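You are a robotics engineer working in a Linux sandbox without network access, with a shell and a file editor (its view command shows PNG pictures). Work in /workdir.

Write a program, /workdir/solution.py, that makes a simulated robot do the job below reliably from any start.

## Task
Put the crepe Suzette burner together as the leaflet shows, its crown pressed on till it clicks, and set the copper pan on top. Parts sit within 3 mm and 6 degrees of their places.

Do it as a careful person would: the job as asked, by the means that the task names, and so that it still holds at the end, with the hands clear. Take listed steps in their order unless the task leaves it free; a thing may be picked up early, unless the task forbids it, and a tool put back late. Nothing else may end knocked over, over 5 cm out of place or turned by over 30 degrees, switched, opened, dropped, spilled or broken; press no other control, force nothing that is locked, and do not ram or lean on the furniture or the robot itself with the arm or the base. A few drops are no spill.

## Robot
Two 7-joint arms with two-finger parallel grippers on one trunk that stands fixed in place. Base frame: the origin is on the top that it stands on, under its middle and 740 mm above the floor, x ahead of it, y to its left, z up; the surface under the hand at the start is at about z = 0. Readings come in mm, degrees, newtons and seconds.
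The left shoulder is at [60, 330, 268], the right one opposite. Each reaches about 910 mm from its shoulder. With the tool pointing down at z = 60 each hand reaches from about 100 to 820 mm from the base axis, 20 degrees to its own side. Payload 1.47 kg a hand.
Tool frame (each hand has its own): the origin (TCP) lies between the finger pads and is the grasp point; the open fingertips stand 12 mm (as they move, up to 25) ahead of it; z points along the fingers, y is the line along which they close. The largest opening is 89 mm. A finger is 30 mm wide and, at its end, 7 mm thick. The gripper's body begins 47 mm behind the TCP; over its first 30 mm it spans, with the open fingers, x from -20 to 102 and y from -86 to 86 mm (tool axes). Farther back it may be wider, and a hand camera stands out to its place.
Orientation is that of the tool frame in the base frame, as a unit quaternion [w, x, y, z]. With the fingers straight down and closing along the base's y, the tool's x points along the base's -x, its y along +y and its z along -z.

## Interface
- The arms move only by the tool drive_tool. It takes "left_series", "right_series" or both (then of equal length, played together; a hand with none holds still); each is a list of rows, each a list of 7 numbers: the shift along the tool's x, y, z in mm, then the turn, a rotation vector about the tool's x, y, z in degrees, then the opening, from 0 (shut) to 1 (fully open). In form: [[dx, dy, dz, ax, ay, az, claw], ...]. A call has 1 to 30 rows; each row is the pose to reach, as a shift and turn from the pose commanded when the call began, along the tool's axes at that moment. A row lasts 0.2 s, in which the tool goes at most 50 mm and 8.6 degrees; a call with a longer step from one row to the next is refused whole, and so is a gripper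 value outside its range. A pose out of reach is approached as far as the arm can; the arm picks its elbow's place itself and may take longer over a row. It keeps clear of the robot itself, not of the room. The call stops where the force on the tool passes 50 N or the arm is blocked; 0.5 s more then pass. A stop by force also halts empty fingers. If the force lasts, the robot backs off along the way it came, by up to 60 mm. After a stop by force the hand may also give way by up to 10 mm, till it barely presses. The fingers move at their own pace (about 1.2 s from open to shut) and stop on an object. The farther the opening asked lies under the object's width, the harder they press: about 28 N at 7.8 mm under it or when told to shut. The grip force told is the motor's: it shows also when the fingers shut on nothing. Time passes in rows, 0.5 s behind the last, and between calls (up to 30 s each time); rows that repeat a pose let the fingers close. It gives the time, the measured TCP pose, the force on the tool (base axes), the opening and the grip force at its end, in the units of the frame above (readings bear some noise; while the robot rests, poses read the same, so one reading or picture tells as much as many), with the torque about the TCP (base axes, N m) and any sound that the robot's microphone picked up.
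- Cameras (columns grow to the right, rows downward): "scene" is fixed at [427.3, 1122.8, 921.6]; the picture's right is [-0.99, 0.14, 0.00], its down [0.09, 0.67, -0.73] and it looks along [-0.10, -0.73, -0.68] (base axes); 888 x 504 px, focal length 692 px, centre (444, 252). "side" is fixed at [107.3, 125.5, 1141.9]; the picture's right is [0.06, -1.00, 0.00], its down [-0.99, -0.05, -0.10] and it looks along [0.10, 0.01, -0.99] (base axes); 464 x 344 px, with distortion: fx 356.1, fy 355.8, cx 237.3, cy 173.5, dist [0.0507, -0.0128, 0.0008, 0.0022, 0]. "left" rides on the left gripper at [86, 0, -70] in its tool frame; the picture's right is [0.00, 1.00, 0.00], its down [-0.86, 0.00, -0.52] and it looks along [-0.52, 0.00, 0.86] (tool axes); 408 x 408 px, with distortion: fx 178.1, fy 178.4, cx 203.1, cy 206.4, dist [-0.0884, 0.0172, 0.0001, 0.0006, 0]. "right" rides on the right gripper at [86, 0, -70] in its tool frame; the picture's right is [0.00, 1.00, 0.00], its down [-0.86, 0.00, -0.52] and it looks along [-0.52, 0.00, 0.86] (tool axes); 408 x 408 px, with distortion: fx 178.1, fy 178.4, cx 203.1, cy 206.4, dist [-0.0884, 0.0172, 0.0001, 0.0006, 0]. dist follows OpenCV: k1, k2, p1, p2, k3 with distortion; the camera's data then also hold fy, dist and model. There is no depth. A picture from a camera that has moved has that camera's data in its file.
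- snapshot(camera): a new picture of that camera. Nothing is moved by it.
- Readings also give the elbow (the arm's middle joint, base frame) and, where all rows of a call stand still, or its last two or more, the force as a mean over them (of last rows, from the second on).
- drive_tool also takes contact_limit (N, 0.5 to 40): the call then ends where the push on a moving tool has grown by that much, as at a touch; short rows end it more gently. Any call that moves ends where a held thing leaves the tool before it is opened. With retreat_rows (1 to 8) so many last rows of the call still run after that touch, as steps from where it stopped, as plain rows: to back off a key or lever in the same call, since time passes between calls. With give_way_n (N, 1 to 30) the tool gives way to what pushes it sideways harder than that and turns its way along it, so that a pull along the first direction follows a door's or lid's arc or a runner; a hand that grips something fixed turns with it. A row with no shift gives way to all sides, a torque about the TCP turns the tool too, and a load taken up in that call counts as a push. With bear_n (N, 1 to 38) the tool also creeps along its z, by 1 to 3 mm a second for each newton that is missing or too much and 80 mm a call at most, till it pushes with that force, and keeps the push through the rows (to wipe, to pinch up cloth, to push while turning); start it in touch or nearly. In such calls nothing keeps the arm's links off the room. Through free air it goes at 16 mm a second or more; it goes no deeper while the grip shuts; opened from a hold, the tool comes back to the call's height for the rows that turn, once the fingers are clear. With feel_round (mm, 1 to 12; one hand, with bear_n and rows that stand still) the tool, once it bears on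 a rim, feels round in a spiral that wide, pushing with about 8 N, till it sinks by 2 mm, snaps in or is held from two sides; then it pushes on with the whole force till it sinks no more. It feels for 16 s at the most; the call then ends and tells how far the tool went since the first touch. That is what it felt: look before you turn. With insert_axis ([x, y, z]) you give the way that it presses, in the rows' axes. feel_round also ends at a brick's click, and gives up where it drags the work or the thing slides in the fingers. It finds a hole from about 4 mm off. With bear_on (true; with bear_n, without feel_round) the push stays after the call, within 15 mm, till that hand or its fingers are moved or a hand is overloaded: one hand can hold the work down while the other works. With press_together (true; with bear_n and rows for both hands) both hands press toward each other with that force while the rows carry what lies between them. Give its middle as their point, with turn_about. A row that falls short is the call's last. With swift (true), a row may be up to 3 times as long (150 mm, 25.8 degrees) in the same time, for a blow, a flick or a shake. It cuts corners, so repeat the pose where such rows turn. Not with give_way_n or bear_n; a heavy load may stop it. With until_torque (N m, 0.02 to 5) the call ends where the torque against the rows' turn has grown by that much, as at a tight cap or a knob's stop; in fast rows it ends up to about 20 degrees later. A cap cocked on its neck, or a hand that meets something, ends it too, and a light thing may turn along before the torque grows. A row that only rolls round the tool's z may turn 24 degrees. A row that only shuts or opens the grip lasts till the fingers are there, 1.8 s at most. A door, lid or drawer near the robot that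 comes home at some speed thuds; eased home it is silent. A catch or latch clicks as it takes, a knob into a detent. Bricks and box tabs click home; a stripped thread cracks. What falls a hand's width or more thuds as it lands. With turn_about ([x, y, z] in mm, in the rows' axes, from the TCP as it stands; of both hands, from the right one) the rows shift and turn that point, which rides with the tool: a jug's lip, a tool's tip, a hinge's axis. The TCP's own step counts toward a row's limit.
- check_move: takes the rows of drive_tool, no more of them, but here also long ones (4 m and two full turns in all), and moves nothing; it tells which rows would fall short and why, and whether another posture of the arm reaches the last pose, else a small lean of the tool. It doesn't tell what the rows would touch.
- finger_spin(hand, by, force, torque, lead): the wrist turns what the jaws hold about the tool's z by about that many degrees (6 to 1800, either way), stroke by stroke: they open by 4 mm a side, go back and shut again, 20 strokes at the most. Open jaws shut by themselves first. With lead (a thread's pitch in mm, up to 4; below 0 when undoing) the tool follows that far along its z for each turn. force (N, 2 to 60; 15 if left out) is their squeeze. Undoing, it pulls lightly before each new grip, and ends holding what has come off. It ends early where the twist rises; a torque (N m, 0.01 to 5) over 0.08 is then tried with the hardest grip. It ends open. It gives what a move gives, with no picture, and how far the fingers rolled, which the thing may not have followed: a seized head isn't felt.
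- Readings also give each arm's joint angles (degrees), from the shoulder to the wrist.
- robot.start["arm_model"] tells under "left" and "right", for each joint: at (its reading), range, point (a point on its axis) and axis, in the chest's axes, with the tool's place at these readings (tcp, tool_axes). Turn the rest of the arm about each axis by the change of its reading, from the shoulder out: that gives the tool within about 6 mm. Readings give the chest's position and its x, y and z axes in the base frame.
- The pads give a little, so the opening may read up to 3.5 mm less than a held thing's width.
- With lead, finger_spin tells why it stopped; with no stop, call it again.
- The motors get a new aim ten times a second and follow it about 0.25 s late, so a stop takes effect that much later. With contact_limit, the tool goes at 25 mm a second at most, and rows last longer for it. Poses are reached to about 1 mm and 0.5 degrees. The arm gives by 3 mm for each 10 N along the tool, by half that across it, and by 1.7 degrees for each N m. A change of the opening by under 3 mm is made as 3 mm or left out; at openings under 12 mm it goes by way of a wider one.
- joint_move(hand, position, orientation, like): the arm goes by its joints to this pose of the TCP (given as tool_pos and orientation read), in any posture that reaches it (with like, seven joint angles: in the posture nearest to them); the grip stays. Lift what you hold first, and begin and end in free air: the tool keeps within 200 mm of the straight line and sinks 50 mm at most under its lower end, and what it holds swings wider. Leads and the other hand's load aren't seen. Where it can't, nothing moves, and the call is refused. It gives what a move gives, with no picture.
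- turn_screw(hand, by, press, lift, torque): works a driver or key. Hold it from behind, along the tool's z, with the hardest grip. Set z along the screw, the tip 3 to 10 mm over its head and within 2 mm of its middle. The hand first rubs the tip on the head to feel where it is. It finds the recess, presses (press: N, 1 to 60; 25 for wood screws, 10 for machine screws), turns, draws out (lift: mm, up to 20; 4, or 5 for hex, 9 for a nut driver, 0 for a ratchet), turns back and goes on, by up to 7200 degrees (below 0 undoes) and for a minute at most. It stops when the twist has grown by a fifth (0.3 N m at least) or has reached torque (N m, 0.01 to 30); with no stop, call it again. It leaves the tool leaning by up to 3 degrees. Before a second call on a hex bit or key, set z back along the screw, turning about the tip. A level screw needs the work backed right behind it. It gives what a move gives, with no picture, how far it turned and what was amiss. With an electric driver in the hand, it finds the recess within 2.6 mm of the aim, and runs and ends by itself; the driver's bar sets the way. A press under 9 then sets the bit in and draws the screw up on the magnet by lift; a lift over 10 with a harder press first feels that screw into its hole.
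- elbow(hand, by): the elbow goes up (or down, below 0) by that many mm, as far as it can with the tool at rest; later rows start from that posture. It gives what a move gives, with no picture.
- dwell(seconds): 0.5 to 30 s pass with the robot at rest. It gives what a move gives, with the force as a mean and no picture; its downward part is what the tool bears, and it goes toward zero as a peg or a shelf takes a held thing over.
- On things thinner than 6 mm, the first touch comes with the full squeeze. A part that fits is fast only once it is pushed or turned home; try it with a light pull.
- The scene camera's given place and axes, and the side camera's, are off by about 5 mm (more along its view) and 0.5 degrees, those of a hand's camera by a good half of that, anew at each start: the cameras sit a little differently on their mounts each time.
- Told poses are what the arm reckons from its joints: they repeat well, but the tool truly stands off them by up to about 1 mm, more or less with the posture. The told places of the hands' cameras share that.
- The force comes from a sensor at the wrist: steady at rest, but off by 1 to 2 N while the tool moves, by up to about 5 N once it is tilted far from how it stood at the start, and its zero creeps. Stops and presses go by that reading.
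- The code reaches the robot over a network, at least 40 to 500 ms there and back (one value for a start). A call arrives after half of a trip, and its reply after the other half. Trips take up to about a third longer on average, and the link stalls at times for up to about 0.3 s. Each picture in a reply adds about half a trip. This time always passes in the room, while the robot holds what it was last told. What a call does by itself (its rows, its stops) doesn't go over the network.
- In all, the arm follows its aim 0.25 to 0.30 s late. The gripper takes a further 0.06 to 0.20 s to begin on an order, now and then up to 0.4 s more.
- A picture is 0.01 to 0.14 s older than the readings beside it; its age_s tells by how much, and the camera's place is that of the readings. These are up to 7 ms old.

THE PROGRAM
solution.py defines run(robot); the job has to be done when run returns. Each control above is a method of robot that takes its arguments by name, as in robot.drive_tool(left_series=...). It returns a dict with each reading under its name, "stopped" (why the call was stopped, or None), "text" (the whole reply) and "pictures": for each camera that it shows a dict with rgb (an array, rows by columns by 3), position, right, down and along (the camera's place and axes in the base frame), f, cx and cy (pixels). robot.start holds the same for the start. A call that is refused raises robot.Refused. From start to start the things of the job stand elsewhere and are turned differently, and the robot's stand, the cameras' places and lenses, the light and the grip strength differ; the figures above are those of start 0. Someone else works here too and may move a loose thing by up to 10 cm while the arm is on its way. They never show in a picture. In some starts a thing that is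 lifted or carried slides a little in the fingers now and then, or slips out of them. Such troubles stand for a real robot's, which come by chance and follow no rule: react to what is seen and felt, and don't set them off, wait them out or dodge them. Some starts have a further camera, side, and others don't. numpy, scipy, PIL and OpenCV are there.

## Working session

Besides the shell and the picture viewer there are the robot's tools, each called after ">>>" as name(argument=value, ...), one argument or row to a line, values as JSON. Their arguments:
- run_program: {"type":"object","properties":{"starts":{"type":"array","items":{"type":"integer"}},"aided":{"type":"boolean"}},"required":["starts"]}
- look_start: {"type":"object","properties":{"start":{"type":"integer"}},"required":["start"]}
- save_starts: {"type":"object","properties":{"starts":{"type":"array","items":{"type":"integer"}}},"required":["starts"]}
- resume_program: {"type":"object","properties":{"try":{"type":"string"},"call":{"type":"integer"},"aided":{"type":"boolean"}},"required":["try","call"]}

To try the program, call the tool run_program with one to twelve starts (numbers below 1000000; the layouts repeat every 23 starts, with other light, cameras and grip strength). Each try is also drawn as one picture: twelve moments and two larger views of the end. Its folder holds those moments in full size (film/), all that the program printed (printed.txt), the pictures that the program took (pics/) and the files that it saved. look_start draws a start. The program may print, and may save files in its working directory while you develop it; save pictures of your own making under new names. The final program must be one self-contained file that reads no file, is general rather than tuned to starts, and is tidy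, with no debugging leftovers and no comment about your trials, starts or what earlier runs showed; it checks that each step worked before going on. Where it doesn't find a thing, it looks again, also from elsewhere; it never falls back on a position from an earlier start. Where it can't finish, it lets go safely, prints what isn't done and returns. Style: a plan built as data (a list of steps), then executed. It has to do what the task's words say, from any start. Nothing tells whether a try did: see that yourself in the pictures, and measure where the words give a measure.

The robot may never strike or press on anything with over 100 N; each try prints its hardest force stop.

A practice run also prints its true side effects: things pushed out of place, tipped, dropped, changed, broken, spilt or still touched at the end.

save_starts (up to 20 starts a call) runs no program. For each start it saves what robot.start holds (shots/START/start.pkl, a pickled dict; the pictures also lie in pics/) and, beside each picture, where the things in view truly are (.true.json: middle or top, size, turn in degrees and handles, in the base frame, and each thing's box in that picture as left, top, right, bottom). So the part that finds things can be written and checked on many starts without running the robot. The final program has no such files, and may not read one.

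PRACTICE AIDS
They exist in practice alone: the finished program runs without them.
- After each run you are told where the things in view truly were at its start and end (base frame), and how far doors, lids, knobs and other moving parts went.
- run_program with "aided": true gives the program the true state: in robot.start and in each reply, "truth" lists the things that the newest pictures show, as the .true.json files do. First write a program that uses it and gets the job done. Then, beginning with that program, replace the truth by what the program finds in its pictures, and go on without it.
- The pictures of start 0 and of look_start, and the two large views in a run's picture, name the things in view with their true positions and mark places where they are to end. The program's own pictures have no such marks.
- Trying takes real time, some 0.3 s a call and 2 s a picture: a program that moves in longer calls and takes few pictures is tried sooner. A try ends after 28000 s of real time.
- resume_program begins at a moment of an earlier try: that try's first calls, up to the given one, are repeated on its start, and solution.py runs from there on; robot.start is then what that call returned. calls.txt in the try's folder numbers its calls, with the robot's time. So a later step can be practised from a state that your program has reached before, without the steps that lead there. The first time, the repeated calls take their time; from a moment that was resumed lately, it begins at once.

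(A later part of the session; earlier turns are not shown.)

View /workdir/runs/039_start72/film.png

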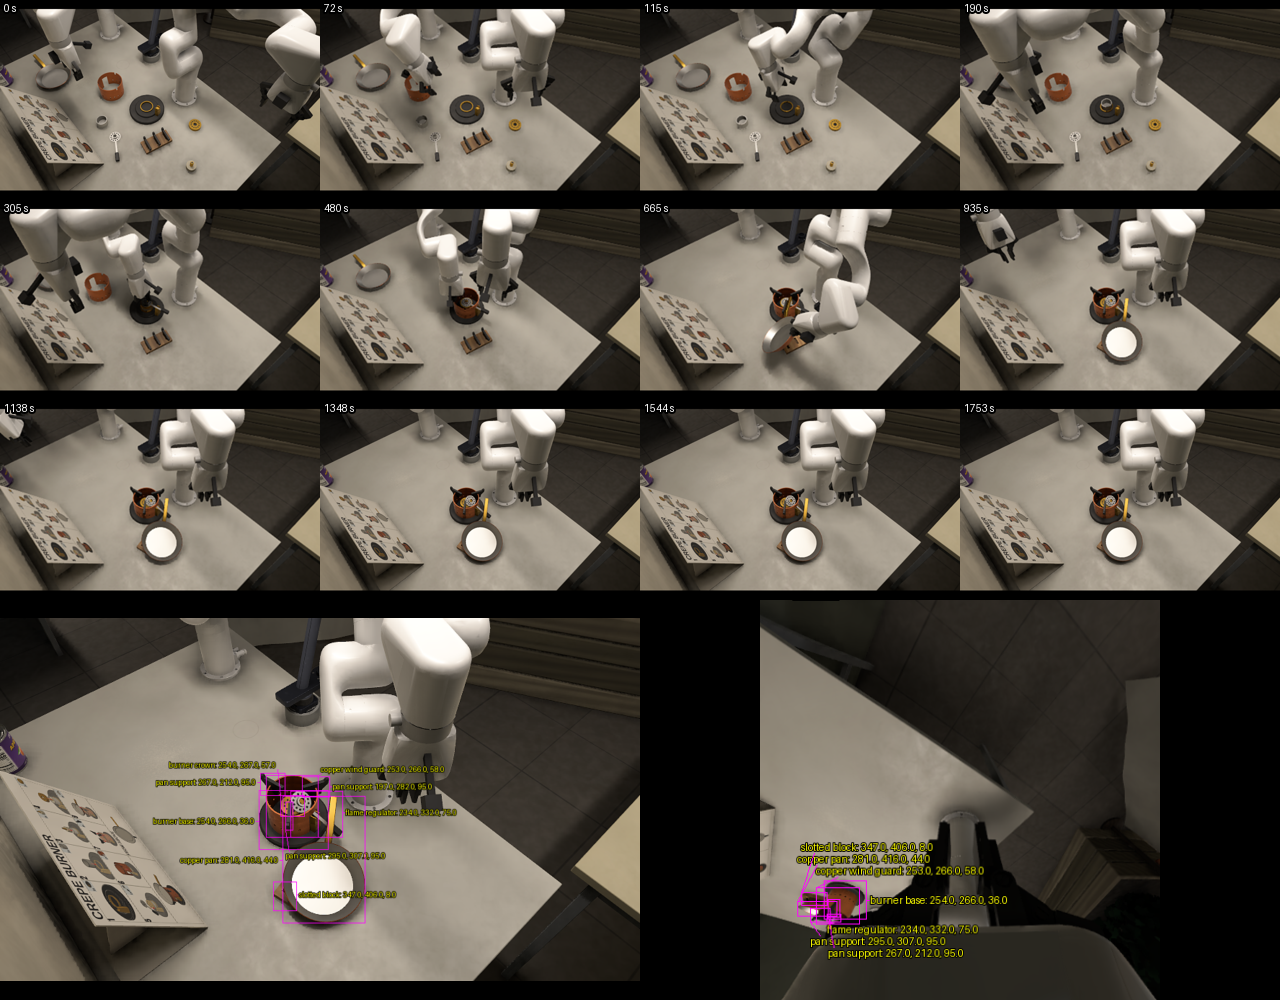

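```bash
cd /workdir; awk '/===== set the pan on/{p=1} p' runs/039_start72/log.txt | grep -v "fit pan v\[[0-9]*\] \|plain" | head -70 | cut -c1-170; cat src/b_arm.py | sed -n '1,295p'
```

```text
625 ===== set the pan on top
625 --- choice left cost 12.72 grasp 30 tilt 39.8
628 drive l [308.9, 324.9, 213.6] F [0.0, -0.0, 0.0] gap 12.2  
631 joint l [465.4, 135.0, 205.3] F [0.0, -0.0, 0.0] gap 12.2 q [47, -7, -16, 131, -19, 51, -66] dq 0.26  
633 joint l [401.0, -212.1, 137.3] F [-0.0, -0.0, 0.0] gap 12.2 q [90, 31, -29, 104, -38, 33, 1] dq 2.35  
638 drive l [382.7, -207.2, 54.6] F [-0.0, -1.0, 0.0] gap 12.2  
638   fit pan v[129, 130] s0.58 e1230 d[0.1, 1.0, -0.2, 0.1, 0.1, -0.5] err[-2.0 -0.5 z-0.2/0.0 y-0.4 t0.1/0] 0.1s
640 drive l [403.4, -209.9, 28.4] F [-0.0, -1.0, 0.0] gap 12.2  
642 drive l [403.2, -210.1, 29.3] F [2.0, -2.0, 3.0] gap 3.0  
642   held z -0.89 off [2.6, 0.6, 4.8, 1.8, -1.5, -1.0]
645 drive l [402.7, -209.6, 55.7] F [-0.0, -0.0, -4.0] gap 3.0  
645   held z 26.64 off [2.6, 1.9, 2.7, 1.5, -1.6, -1.4]
652 joint l [396.5, -109.2, 50.0] F [-0.0, -1.0, -4.0] gap 3.0 q [77, 35, -14, 105, -38, 52, 35] dq 1.49  
654 joint l [405.6, -33.9, 80.1] F [-0.0, -0.0, -4.0] gap 3.0 q [76, 19, -19, 126, -53, 41, 32] dq 2.78  
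655 joint l [404.7, 46.5, 155.2] F [-0.0, -1.0, -4.0] gap 3.0 q [62, -7, -12, 144, -63, 37, 18] dq 3.06  
656 joint l [388.5, 177.9, 155.1] F [-0.0, -0.0, -4.0] gap 4.2 q [68, -13, -22, 147, -51, 61, 38] dq 3.19  
658 joint l [400.9, 281.8, 200.0] F [-0.0, -0.0, -4.0] gap 4.6 q [58, -10, -28, 134, -36, 80, 49] dq 0.42  
660 joint l [340.4, 398.8, 154.8] F [-0.0, -0.0, -4.0] gap 4.6 q [41, -3, -40, 134, -20, 83, 70] dq 1.06  
661 joint l [289.2, 507.8, 114.5] F [0.0, -0.0, -4.0] gap 4.9 q [18, 4, -42, 136, -16, 76, 70] dq 2.77  
663 joint l [351.6, 463.2, 200.1] F [0.0, -0.0, -4.0] gap 6.8 q [12, 3, -48, 121, 15, 93, 110] dq 7.52  
664 joint l [367.1, 469.9, 199.5] F [0.0, -1.0, -3.0] gap 4.9 q [-9, -17, -36, 141, 28, 69, 149] dq 1.53  
666 joint l [287.1, 409.9, 198.5] F [0.0, -1.0, 0.0] gap 0.0 q [-12, -39, -35, 156, 15, 73, 153] dq 0.51 STOP stopped (left hand): the held thing left the tool; the comma
666 PRINT set the pan on top: the copper pan is not where it was
668 joint l [366.1, 284.6, 330.4] F [0.0, -0.0, -0.0] gap 0.0 q [1, -68, -9, 165, 30, 48, 119] dq 0.28  
671 joint l [269.1, 306.0, 239.7] F [0.0, -0.0, 0.0] gap 0.0 q [2, -57, 3, 157, 3, 80, 23] dq 0.34  
674 joint l [254.5, 349.5, 260.3] F [0.0, -0.0, 0.0] gap 0.0 q [-2, -80, -4, 165, -2, 79, -87] dq 0.64  
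676 joint l [323.2, 369.3, 239.9] F [-0.0, 0.0, 0.0] gap 0.0 q [-4, -42, -3, 150, -2, 72, -106] dq 1.09  
676   cand pan l0.45 [327.99, 471.73] err[6.8 18.2 z0.0/-12.0 y-2.5 t0.0/13]
676   fit pan v[133, 134] s0.19 e998 d[0.2, 2.0, -0.2, -0.1, 0.0, -2.2] err[8.0 16.5 z-0.2/-12.0 y-4.7 t0.1/13] 0.3s
676   fit pan v[133, 134] s0.17 e990 d[7.3, 1.4, -0.0, -0.0, -0.1, -0.1] err[27.3 5.2 z-0.0/-12.0 y-11.6 t0.1/13] 0.2s
676   fit pan v[133, 134] s0.17 e1051 d[1.4, 6.1, -0.1, 0.0, 0.0, 2.4] err[-9.9 16.9 z-0.1/-12.0 y4.4 t0.0/13] 0.2s
676   fit pan v[133, 134] s0.08 e1051 d[0.1, 2.2, -0.2, 0.0, 0.0, 2.7] err[51.6 -153.8 z-0.2/-12.0 y-17.8 t0.0/13] 0.2s
676   fit pan v[133, 134] s0.07 e1103 d[-4.7, -2.4, 0.1, -0.0, -0.0, -1.4] err[64.7 -174.3 z0.1/-12.0 y-30.9 t0.0/13] 0.2s
676   fit pan v[133, 134] s0.08 e1059 d[2.0, 2.1, 0.1, -0.0, -0.0, 3.9] err[71.7 -142.5 z0.1/-12.0 y-16.6 t0.0/13] 0.2s
676   fit pan v[133, 134] s0.08 e1291 d[1.5, 1.3, 0.1, 0.4, 0.6, -2.2] err[-7.9 -133.7 z167.8/-12.0 y-16.1 t0.9/13] 0.2s
684 joint l [360.3, 283.6, 300.0] F [0.0, -0.0, 0.0] gap 0.0 q [-4, -46, 5, 146, 14, 69, 136] dq 1.98  
684   cand pan l0.44 [327.99, 471.73] err[6.8 18.2 z0.0/-12.0 y-2.5 t0.0/13]
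684   fit pan v[133, 134, 135] s0.24 e1350 d[11.4, 9.2, -0.4, 0.0, -0.0, -4.9] err[4.1 3.8 z-0.4/-12.0 y-7.4 t0.0/13] 0.5s
684   fit pan v[133, 134, 135] s0.16 e1289 d[1.1, 2.7, 0.2, 0.0, 0.0, -0.5] err[37.3 7.4 z0.2/-12.0 y-12.0 t0.0/13] 0.4s
684   fit pan v[133, 134, 135] s0.17 e1282 d[0.4, 6.5, -0.1, -0.0, 0.0, 2.4] err[-8.9 17.3 z-0.1/-12.0 y4.4 t0.0/13] 0.3s
684   fit pan v[133, 134, 135] s0.09 e1466 d[2.1, -0.9, -0.1, -0.0, -0.0, 2.9] err[56.4 -165.6 z-0.1/-12.0 y-22.1 t0.0/13] 0.7s
684   fit pan v[133, 134, 135] s0.07 e1487 d[0.8, -4.7, -0.0, 0.0, -0.0, 0.9] err[59.2 -183.3 z-0.0/-12.0 y-33.1 t0.0/13] 0.5s
684   fit pan v[133, 134, 135] s0.08 e1485 d[-1.6, 2.2, -0.0, -0.0, -0.0, -0.0] err[59.2 -147.0 z-0.0/-12.0 y-16.0 t0.0/13] 0.4s
684   fit pan v[133, 134, 135] s0.08 e1932 d[0.2, 1.3, 0.7, 0.2, -0.6, -0.5] err[-6.8 -133.0 z168.4/-12.0 y-14.5 t0.8/13] 0.4s
684   fit pan v[133, 134, 135] s0.16 e1876 d[-2.0, 2.4, -2.2, 3.6, -1.8, -1.3] err[9.8 -41.3 z53.9/-12.0 y36.2 t32.3/13] 0.3s
684   fit pan v[133, 134, 135] s0.20 e1691 d[2.4, -1.0, -0.4, 1.9, 6.8, 4.2] err[-57.8 -169.7 z58.9/-12.0 y-175.8 t40.3/13] 0.3s
684   fit pan v[133, 134, 135] s0.18 e1802 d[-5.3, 2.6, -4.6, -2.0, 0.8, -5.5] err[6.2 -36.5 z39.1/-12.0 y48.9 t26.1/13] 0.3s
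684   fit pan v[133, 134, 135] s0.15 e1955 d[-0.8, 1.3, -1.7, 0.6, 1.6, 3.0] err[10.2 -47.9 z63.4/-12.0 y32.8 t35.1/13] 0.4s
684   fit pan v[133, 134, 135] s0.17 e1853 d[-5.7, 1.9, -2.0, -4.6, 4.6, 4.6] err[9.9 -41.5 z48.7/-12.0 y36.3 t28.1/13] 0.4s
684   fit pan v[133, 134, 135] s0.16 e1906 d[-1.3, 0.2, -1.0, 1.6, -2.1, 7.0] err[11.0 -51.2 z61.4/-12.0 y30.2 t34.8/13] 0.3s
684   fit pan v[133, 134, 135] s0.20 e1695 d[2.9, 1.0, -2.7, 3.2, -0.4, 1.0] err[-57.3 -169.4 z58.0/-12.0 y-174.8 t38.9/13] 0.4s
684   fit pan v[133, 134, 135] s0.16 e1863 d[0.2, 0.7, -1.1, -2.5, -0.8, -2.4] err[-45.0 -173.2 z60.8/-12.0 y-172.1 t22.7/13] 0.4s
684   fit pan v[133, 134, 135] s0.15 e1988 d[-3.1, -1.7, -1.1, 1.5, -1.5, 4.1] err[11.5 -55.5 z66.7/-12.0 y31.5 t34.9/13] 0.4s
684   fit pan v[133, 134, 135] s0.19 e1780 d[-1.2, -1.2, -3.4, 4.2, -7.9, 4.7] err[-63.6 -191.4 z71.7/-12.0 y-176.0 t32.4/13] 0.3s
684   fit pan v[133, 134, 135] s0.15 e1940 d[-0.8, -0.4, -1.6, 1.7, -1.9, 1.6] err[-48.0 -173.3 z87.3/-12.0 y-179.1 t34.5/13] 0.3s
684   fit pan v[133, 134, 135] s0.16 e1697 d[-1.6, 1.1, 0.1, 1.0, 0.7, -7.6] err[3.1 -47.0 z49.2/-12.0 y55.8 t37.2/13] 0.3s
684   fit pan v[133, 134, 135] s0.19 e1676 d[0.2, -0.0, -1.2, 1.2, -0.4, -0.3] err[-57.8 -168.9 z57.1/-12.0 y-175.3 t39.9/13] 0.3s
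684   fit pan v[133, 134, 135] s0.51 e1405 d[0.4, -0.2, 0.2, 0.1, 0.6, -0.6] err[-0.8 -4.7 z14.7/-12.0 y171.7 t12.3/13] 0.3s
684   fit pan v[133, 134, 135] s0.51 e1426 d[-0.5, 0.2, 0.2, -0.8, -0.8, -0.2] err[-0.8 -4.7 z14.7/-12.0 y164.4 t12.3/13] 0.3s
684   fit pan v[133, 134, 135] s0.50 e1441 d[-0.3, 0.4, 0.3, -0.2, 0.6, -2.1] err[-0.8 -4.7 z14.7/-12.0 y146.7 t12.3/13] 0.3s
684   fit pan v[133, 134, 135] s0.50 e1427 d[-0.4, -0.2, 0.2, -0.1, 0.6, 1.1] err[-0.8 -4.7 z14.7/-12.0 y157.6 t12.3/13] 0.3s
684   fit pan v[133, 134, 135] s0.50 e1458 d[0.3, -0.4, 0.2, -0.2, 0.5, -1.2] err[-0.8 -4.7 z14.7/-12.0 y139.7 t12.3/13] 0.3s
684   fit pan v[133, 134, 135] s0.51 e1480 d[-0.4, 0.0, 0.3, -0.2, -1.2, -1.0] err[-0.9 -4.7 z14.7/-12.0 y132.2 t12.3/13] 0.3s
684   fit pan v[133, 134, 135] s0.50 e1494 d[0.3, -0.6, 0.0, -0.0, -1.2, -0.2] err[-0.9 -4.6 z14.7/-12.0 y125.2 t12.3/13] 0.3s
684   fit pan v[133, 134, 135] s0.52 e1392 d[-0.0, 0.0, 0.1, 0.0, 0.4, -0.7] err[-0.8 -4.6 z14.6/-12.0 y-79.0 t12.3/13] 0.3s
684   fit pan v[133, 134, 135] s0.51 e1424 d[0.6, -0.2, -0.3, 0.3, 0.4, 1.7] err[-0.8 -4.7 z14.7/-12.0 y-53.0 t12.3/13] 0.3s
684   fit pan v[133, 134, 135] s0.50 e1513 d[0.2, 0.2, 0.1, 0.1, -1.2, 0.7] err[-0.9 -4.7 z14.7/-12.0 y118.3 t12.3/13] 0.3s
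684   fit pan v[133, 134, 135] s0.49 e1468 d[-0.3, 0.4, 0.0, 0.6, 1.0, 0.1] err[-0.8 -4.6 z14.6/-12.0 y-27.1 t12.3/13] 0.3s
684   fit pan v[133, 134, 135] s0.50 e1439 d[1.0, -0.0, -0.8, 0.3, 1.1, -0.5] err[-0.8 -4.6 z14.6/-12.0 y-43.4 t12.3/13] 0.3s
684   fit pan v[133, 134, 135] s0.55 e1390 d[-0.0, 0.0, 0.1, 0.0, 0.0, -0.2] err[-0.8 -4.7 z14.7/-12.0 y-79.3 t12.3/13] 0.3s


@dataclass
class Block:
    """A box with rounded upright edges that stands on its pose; a cylinder is all rounding."""

    pose: np.ndarray
    height: float
    radius: float = 0.0
    half_x: float = 0.0
    half_y: float = 0.0
    bore: float = 0.0
    trust: float = 1.0       # gaps count so many times over where the block's place is known closely
    least: float = -np.inf   # no gap counts as less, for a place that is only better avoided

    def placed(self, pose, trust=1.0):
        return replace(self, pose=pose @ self.pose, trust=trust)

    def distance(self, points):
        x, y, z = np.moveaxis((points - self.pose[:3, 3]) @ self.pose[:3, :3], -1, 0)
        beside = corner_distance(abs(x) - self.half_x, abs(y) - self.half_y) - self.radius
        if self.bore:
            beside = np.maximum(beside, self.bore - np.hypot(x, y))
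        return corner_distance(beside, np.maximum(-z, z - self.height))

    def balls(self):
        """Balls (x, y, z, radius) that roughly fill a block that is no wider than long."""
        radius = self.radius + self.half_y
        inset = min(radius / 2, self.height / 2)
        return placed_balls(self.pose, np.array([
            (x, 0, z, radius) for x in np.arange(-self.half_x, self.half_x + 1, 22.0)
            for z in np.arange(inset, self.height - inset + 1, 20.0)]))


def placed_balls(pose, balls):
    return np.c_[carry(pose, balls[:, :3]), balls[:, 3]]


def corner_distance(a, b):
    """Signed distance from the quadrant in which both a and b are negative."""
    return np.hypot(np.maximum(a, 0), np.maximum(b, 0)) + np.minimum(np.maximum(a, b), 0)


# ----------------------------------------------------------------------------
# The arms: kinematics, bulk and paths through free air
# ----------------------------------------------------------------------------

UPPER_ARM = np.array([52.5, 0, 293.0])
FOREARM = np.array([-77.5, 0, 342.5])
WRIST_TO_TCP = np.array([-76.0, 0, 247.0])
FINGERS_DOWN = frame(rotation=np.diag([-1.0, 1, -1]))
CAMERA = shift(86, 0, -70) @ turn(Y, -31.15) @ turn(Z, 90)
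FULL_GAP = 89.0
JOINT_WEIGHT = np.array([1, 1, 0.7, 0.8, 0.5, 0.5, 0.2])
EASY_JOINTS = ((-130, -95, -60, 30, -80, 10, -100), (130, 95, 60, 165, 80, 150, 100))  # where detours may lead
PATH_SEARCHES = ((25, 50), (13, 120), (5, 500))  # the margins that a way should keep, and the tries with each
CARRY_MARGIN = 20.0
MOST_AZIMUTH = 150.0    # no arm swings round behind its shoulder
OWN_MARGIN = 5.0        # added where an arm comes near itself
FINGERTIP_GRACE = 18.0  # fingertips may come this much nearer to the table
CARRY_HEIGHTS = (15, 45, 80, 120, 165)

# Balls (link, x, y, z, radius) that cover the left arm; the right one is its mirror image.
LINK_BALLS = np.array([
    (1, 0, -60, 0, 60), (1, 0, -52, 70, 60), (1, 0, -15, 130, 58), (1, 0, 0, 190, 55),
    (2, 25, 0, 245, 55), (2, 52, 0, 293, 58),
    (3, 0, 72, 0, 60), (3, -62, 70, 45, 62), (3, -77, 30, 110, 60), (3, -77, 0, 170, 52),
    (4, 0, 20, -120, 50), (4, 0, 55, -60, 46), (4, 0, 55, 0, 50),
    (5, 0, 0, 0, 50), (5, -76, 0, -5, 52), (5, -76, 0, 40, 48), (5, -76, 0, 85, 48)])
UPPER_BALLS, LOWER_BALLS = slice(0, 4), slice(10, None)

# The pole that stands between the arms.
POLE = [Block(shift(), 50, radius=52), Block(shift(), 110, radius=25),
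        Block(shift(-20, 0, 83), 28, radius=20, half_x=77, half_y=13),
        Block(shift(0, 0, 105) @ turn(Y, -15.3), 760, radius=24),
        Block(shift(-60, 0, 780), 200, radius=60, half_x=130)]
FENCE = Block(shift(-1100), 2000, half_x=1000)  # no arm crosses over behind the pole


def finger_reach(gap):
    """How far the fingertips stand ahead of the TCP at this opening."""
    return np.sqrt(55**2 - (gap / 2 - 8.9) ** 2) - 30


def gripper_balls(gap):
    """Balls (x, y, z, radius) in the tool frame that cover the gripper and its camera."""
    y, z = gap / 2, finger_reach(gap)
    finger = [(x, y + 4, z - back, 5) for x in (-10, 0, 10) for back in (5, 15, 25)]
    finger += [(x, y + 10, z - 36, 10) for x in (-6, 6)]
    linkage = [(0, y + 18, z - 48, 16), (0, y + 25, z - 61, 19), (0, y / 2 + 32, -72, 22)]
    side = np.array(finger + linkage + [(0, 33, -68, 29), (0, 24, -100, 37), (0, 48, -155, 15)])
    middle = [(0, 0, -68, 29), (0, 0, -135, 45), (-40, 0, -90, 22), (-40, 0, -112, 22),
              (98, 0, -82, 22), (72, 0, -100, 13), (50, 0, -116, 13)]
    return np.vstack([side, side * (1, -1, 1, 1), middle])


def effort(turns):
    """How much it takes to turn the joints by these angles."""
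    return length(turns * JOINT_WEIGHT)


def passage(start, goal, step=1.5):
    return np.linspace(start, goal, int(effort(goal - start) / step) + 2)


def grow(tree, target, free):
    """Extend a tree, a list of ways from its root, towards a posture. Gives the new way, if it gets anywhere."""
    way = tree[effort(np.array([way[-1] for way in tree]) - target).argmin()]
    postures = passage(way[-1], target)
    reached = np.cumprod(free(postures)).sum()
    if reached < min(5, len(postures)):
        return None
    tree.append(way + [target if reached == len(postures) else postures[reached * 3 // 4]])
    return tree[-1]


def shortened(way, free):
    """The way without the postures that can be left out."""
    for index in range(len(way) - 1, 1, -1):
        if free(passage(way[0], way[index])).all():
            return way[:1] + shortened(way[index:], free)
    return way[:1] + shortened(way[1:], free) if way else way


def cheapest(nodes, costs, free):
    """The cheapest free way from the first of some postures to the second, or None. Cost 0 means no leg.

    Legs are tested only when they lie on the way; those next to a blocked one become dearer.
    """
    checked = set()
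    while len(checked) < 800:
        before = dijkstra(costs, indices=1, return_predecessors=True)[1]
        route = [0]
        while route[-1] > 1 or len(route) == 1:
            route.append(before[route[-1]])
        if route[-1] < 0:
            break
        fresh = [leg for leg in zip(route, route[1:]) if leg not in checked]
        if not fresh:
            return list(nodes[route])
        for a, b in fresh:
            checked |= {(a, b), (b, a)}
            if not free(passage(nodes[a], nodes[b])).all():
                costs[a, b] = costs[b, a] = 0
                costs[[a, b]] *= 1.2
                costs[:, [a, b]] *= 1.2
    return None


class Arm:
    """The geometry of one arm. Joint angles come singly or as rows."""

    def __init__(self, name, start):
        model = start["arm_model"][name]
        self.shoulder = np.add(start["chest position"], model["point"][0])
        self.side = np.sign(self.shoulder[Y])
        self.sense = np.where(np.arange(7) % 2, 1, model["axis"][0][Z])
        self.low, self.high = np.array(model["range"]).T
        self.low[0], self.high[0] = -MOST_AZIMUTH, MOST_AZIMUTH
        foot = shift(*self.shoulder[:2])
        self.column = [Block(foot, 20, radius=64), Block(foot, 325, radius=52),
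                       Block(foot @ shift(-60), 90, radius=10, half_x=30, half_y=25)]
        self.pedestal = self.column + [Block(foot, 160, radius=64), Block(foot, 92, radius=20, half_x=72, half_y=25)]
        self.shoulder_room = Block(foot @ shift(z=205), 200, radius=120)

    def links(self, joints):
        """The place and the axes of each link; the last one is the tool."""
        angles = np.asarray(joints, float) * self.sense
        place = np.broadcast_to(self.shoulder, angles.shape[:-1] + (3,))
        axes, links = np.eye(3), []
        for index, offset in enumerate((None, None, None, UPPER_ARM, FOREARM, None, WRIST_TO_TCP)):
            if offset is not None:
                place = place + axes @ offset
            axes = axes @ spin(Y if index % 2 else Z, angles[..., index] + 180 * (index == 6))
            links.append((place, axes))
        return links

    def tool(self, joints):
        return frame(*self.links(joints)[-1])

    def balls(self, joints, tool_balls):
        """Centres and radii of the balls that cover the arm and what rides on its tool."""
        links = self.links(joints)
        groups = [LINK_BALLS[LINK_BALLS[:, 0] == index, 1:4] * (1, self.side, 1) for index in range(6)]
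        centres = [place[..., None, :] + group @ np.swapaxes(axes, -1, -2)
                   for (place, axes), group in zip(links, groups + [tool_balls[:, :3]])]
        return np.concatenate(centres, -2), np.r_[LINK_BALLS[:, 4], tool_balls[:, 3]]

    def gaps(self, joints, tool_balls, room):
        """How near the arm comes to the table, to itself and to each of the room's blocks."""
        centres, radii = self.balls(joints, tool_balls)
        lower = centres[..., LOWER_BALLS, :]
        own = length(lower[..., None, :] - centres[..., None, UPPER_BALLS, :]) - radii[UPPER_BALLS]
        own = np.min([own.min(-1)] + [block.distance(lower) for block in self.pedestal], 0)
        gaps = [centres[..., Z] - radii + np.where(radii <= 10, FINGERTIP_GRACE, 0),
                own - radii[LOWER_BALLS] - OWN_MARGIN]
        gaps += [np.maximum((block.distance(centres) - radii) * block.trust, block.least) for block in room]
        return np.stack([gap.min(-1) for gap in gaps], -1)

    def clearance(self, joints, tool_balls, room):
        return self.gaps(joints, tool_balls, room).min(-1)

    def postures(self, pose):
        """Joint angles that put the tool there, sampled along the elbow's free swing."""
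        axes = pose[:3, :3] * (-1, -1, 1)
        away = axes.T @ (pose[:3, 3] - self.shoulder)
        j7 = wrap(heading((-away[X], away[Y])) + np.arange(-180, 180, 3.0))
        wrist_axes = axes @ spin(Z, -j7)
        span = pose[:3, 3] - wrist_axes @ WRIST_TO_TCP - self.shoulder
        upper, fore = length(UPPER_ARM), length(FOREARM)
        with np.errstate(invalid="ignore"):
            j4 = np.degrees(np.arccos((length(span) ** 2 - upper**2 - fore**2) / (2 * upper * fore))
                            + np.arctan2(*UPPER_ARM[::2]) - np.arctan2(*FOREARM[::2]))
            by_elbow = spin(Y, -j4) @ UPPER_ARM + FOREARM
            by_wrist = np.einsum("nji,nj->ni", wrist_axes, span)
            roll = np.degrees(np.arcsin(-by_wrist[:, Y] / by_elbow[:, X]))
        found = []
        for j5 in (roll, wrap(180 - roll)):
            j6 = wrap(np.degrees(np.arctan2(by_elbow[:, X] * np.cos(np.radians(j5)), by_elbow[:, Z])
                                 - np.arctan2(by_wrist[:, X], by_wrist[:, Z])))
            ball = wrist_axes @ spin(Y, -j6) @ spin(Z, -j5) @ spin(Y, -j4)
            for way in (1, -1):
                j1 = np.degrees(np.arctan2(way * ball[:, 1, 2], way * ball[:, 0, 2]))
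                j2 = np.degrees(way * np.arccos(np.clip(ball[:, 2, 2], -1, 1)))
                j3 = np.degrees(np.arctan2(way * ball[:, 2, 1], -way * ball[:, 2, 0]))
                found.append(np.stack([j1, j2, j3, j4, j5, j6, j7], 1))
        joints = np.concatenate(found) * self.sense
        return joints[between(joints, self.low + 4, self.high - 4).all(1)]

    def strain(self, joints):
        """How awkward postures are: twisted, straight at elbow or wrist, or near the joints' ends."""
        spare = np.minimum(joints - self.low, self.high - joints)
        return ((joints[..., 2] / 45) ** 2 + (joints[..., 4] / 70) ** 2 + (joints[..., 6] / 200) ** 2
                + ((np.maximum(22 - spare, 0) / 10) ** 2).sum(-1)
                + (np.maximum(68 - joints[..., 3], 0) / 8) ** 2
                + (np.maximum(20 - abs(joints[..., 5]), 0) / 10) ** 2)

    def nearest(self, pose, joints):
        """The posture for this pose that lies closest to the given one, if there is any."""
        found = self.postures(pose)
        return found[effort(found - joints).argmin()] if len(found) else None

    def freedom(self, ends, tool_balls, room, margin):
        """A test of postures on a way between two ends: they keep a margin, as far as the ends allow."""
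        at_ends = self.gaps(ends, tool_balls, room)

        def free(joints):
            needed = (at_ends - 3 + 0.7 * effort(joints[:, None] - ends)[..., None]).min(1)
            return (self.gaps(joints, tool_balls, room) > np.minimum(needed, margin)).all(1)

        return free

    def path(self, start, goal, tool_balls, room):
        """Postures to pass through from start to goal in free air, both included, or None."""
        ends, chance = np.array([start, goal]), np.random.default_rng(0)
        low, high = np.min([*ends, EASY_JOINTS[0]], 0), np.max([*ends, EASY_JOINTS[1]], 0)

        def aim(nearby):
            if chance.random() < 0.4:
                return chance.normal(nearby, 9 / JOINT_WEIGHT)
            back, out = chance.uniform((-10, -30), (45, 30))
            middle = start + chance.random() * (goal - start) + (0, -back, 0, -out, 0, back + out, 0)
            return chance.normal(middle, chance.uniform(0, 15) / JOINT_WEIGHT)

        for margin, rounds in PATH_SEARCHES:
            free = self.freedom(ends, tool_balls, room, margin)
            trees = [[start]], [[goal]]
            for count in range(rounds):
                tree, other = trees if count % 2 else trees[::-1]
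                target = aim(tree[chance.integers(len(tree))][-1]) if count else goal
                branch = grow(tree, np.clip(target, low, high) if count else goal, free)
                meeting = branch and grow(other, branch[-1], free)
                if meeting and np.allclose(meeting[-1], branch[-1]):
                    way = branch + meeting[::-1]
                    return shortened(way if count % 2 else way[::-1], free)
        return None

    def low_path(self, guide, tool_balls, room):
        """Short legs near a path through free air that keep a load level and close above the table."""
        guide = np.vstack([passage(a, b, 7)[:-1] for a, b in zip(guide, guide[1:])] + guide[-1:])
        end, chance = self.tool(guide[-1]), np.random.default_rng(0)
        on_table = end[Z, 3] - (carry(end, tool_balls[:, :3])[:, Z] - tool_balls[:, 3]).min()
        nodes = [guide[0], guide[-1], *guide[1:-1]]
        for posture in chance.choice(np.vstack([guide, passage(guide[0], guide[-1], 10)]), 300):
            tool = self.tool(posture)
            place = chance.normal(tool[:2, 3], chance.uniform(20, 100))
            axes = spin(Z, chance.normal(yaw_of(tool @ inverse(end)), 10)) @ end[:3, :3]
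            nodes += [self.nearest(frame([*place, on_table + height], axes), posture) for height in CARRY_HEIGHTS]
        nodes = np.array([node for node in nodes if node is not None])
        free = self.freedom(nodes[:2], tool_balls, room, CARRY_MARGIN)
        nodes = nodes[free(nodes)]
        tools, efforts = self.tool(nodes), effort(nodes[:, None] - nodes)
        risks = np.maximum(tools[:, Z, 3] - on_table, 0) / 30 + 40 * (1 - tools[:, Z, :3] @ end[Z, :3])
        short = (length(tools[:, None, :3, 3] - tools[:, :3, 3]) < 140) & (efforts < 35)
        return cheapest(nodes, short * (efforts + 5) * (1 + np.add.outer(risks, risks)), free)
```

```bash
cd /workdir; ls; wc -l src/*.py
```

```text
HE.pkl
bench.py
build.sh
ck.py
crop.py
dev.py
devfit.py
devhook.py
devlib.py
devtruth.py
drop.py
e1.py
e2.py
ed.py
exp1.py
fails
feas.py
ff.sh
fin.py
fit1.py
fit2.py
fit3.py
fp.py
fp2.py
geo.py
hough.py
ih.py
ih2.py
kin.py
lay.py
lay2.py
lg.sh
m1.py
m2.py
meas.py
mkres.py
mot.py
mot.sh
mot_out.txt
o0.pkl
o0.txt
o1.pkl
o1.txt
offs.py
ovl.py
ovl2.py
panfit.py
pantest.py
par.sh
pics
pk.py
q1.py
q2.py
q3.py
q4.py
q4s.py
q5.py
res.py
rs.py
runs
sg.py
shots
show.py
show_truth.py
sl.py
slips.py
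solution.py
src
src_014
src_019
src_023
src_025
src_026
src_027
src_033
src_039
start0
sv.py
t1.py
t2.py
t3.py
t4.py
t5.py
t6.py
t7.py
t8.py
t9.py
tb.py
v
    90 src/a_geom.py
   295 src/b_arm.py
   342 src/c_parts.py
   401 src/d_vision.py
    59 src/e_reach.py
   133 src/f_hand.py
   425 src/g_cell.py
   198 src/h_hold.py
   341 src/i_plan.py
  2284 total
```

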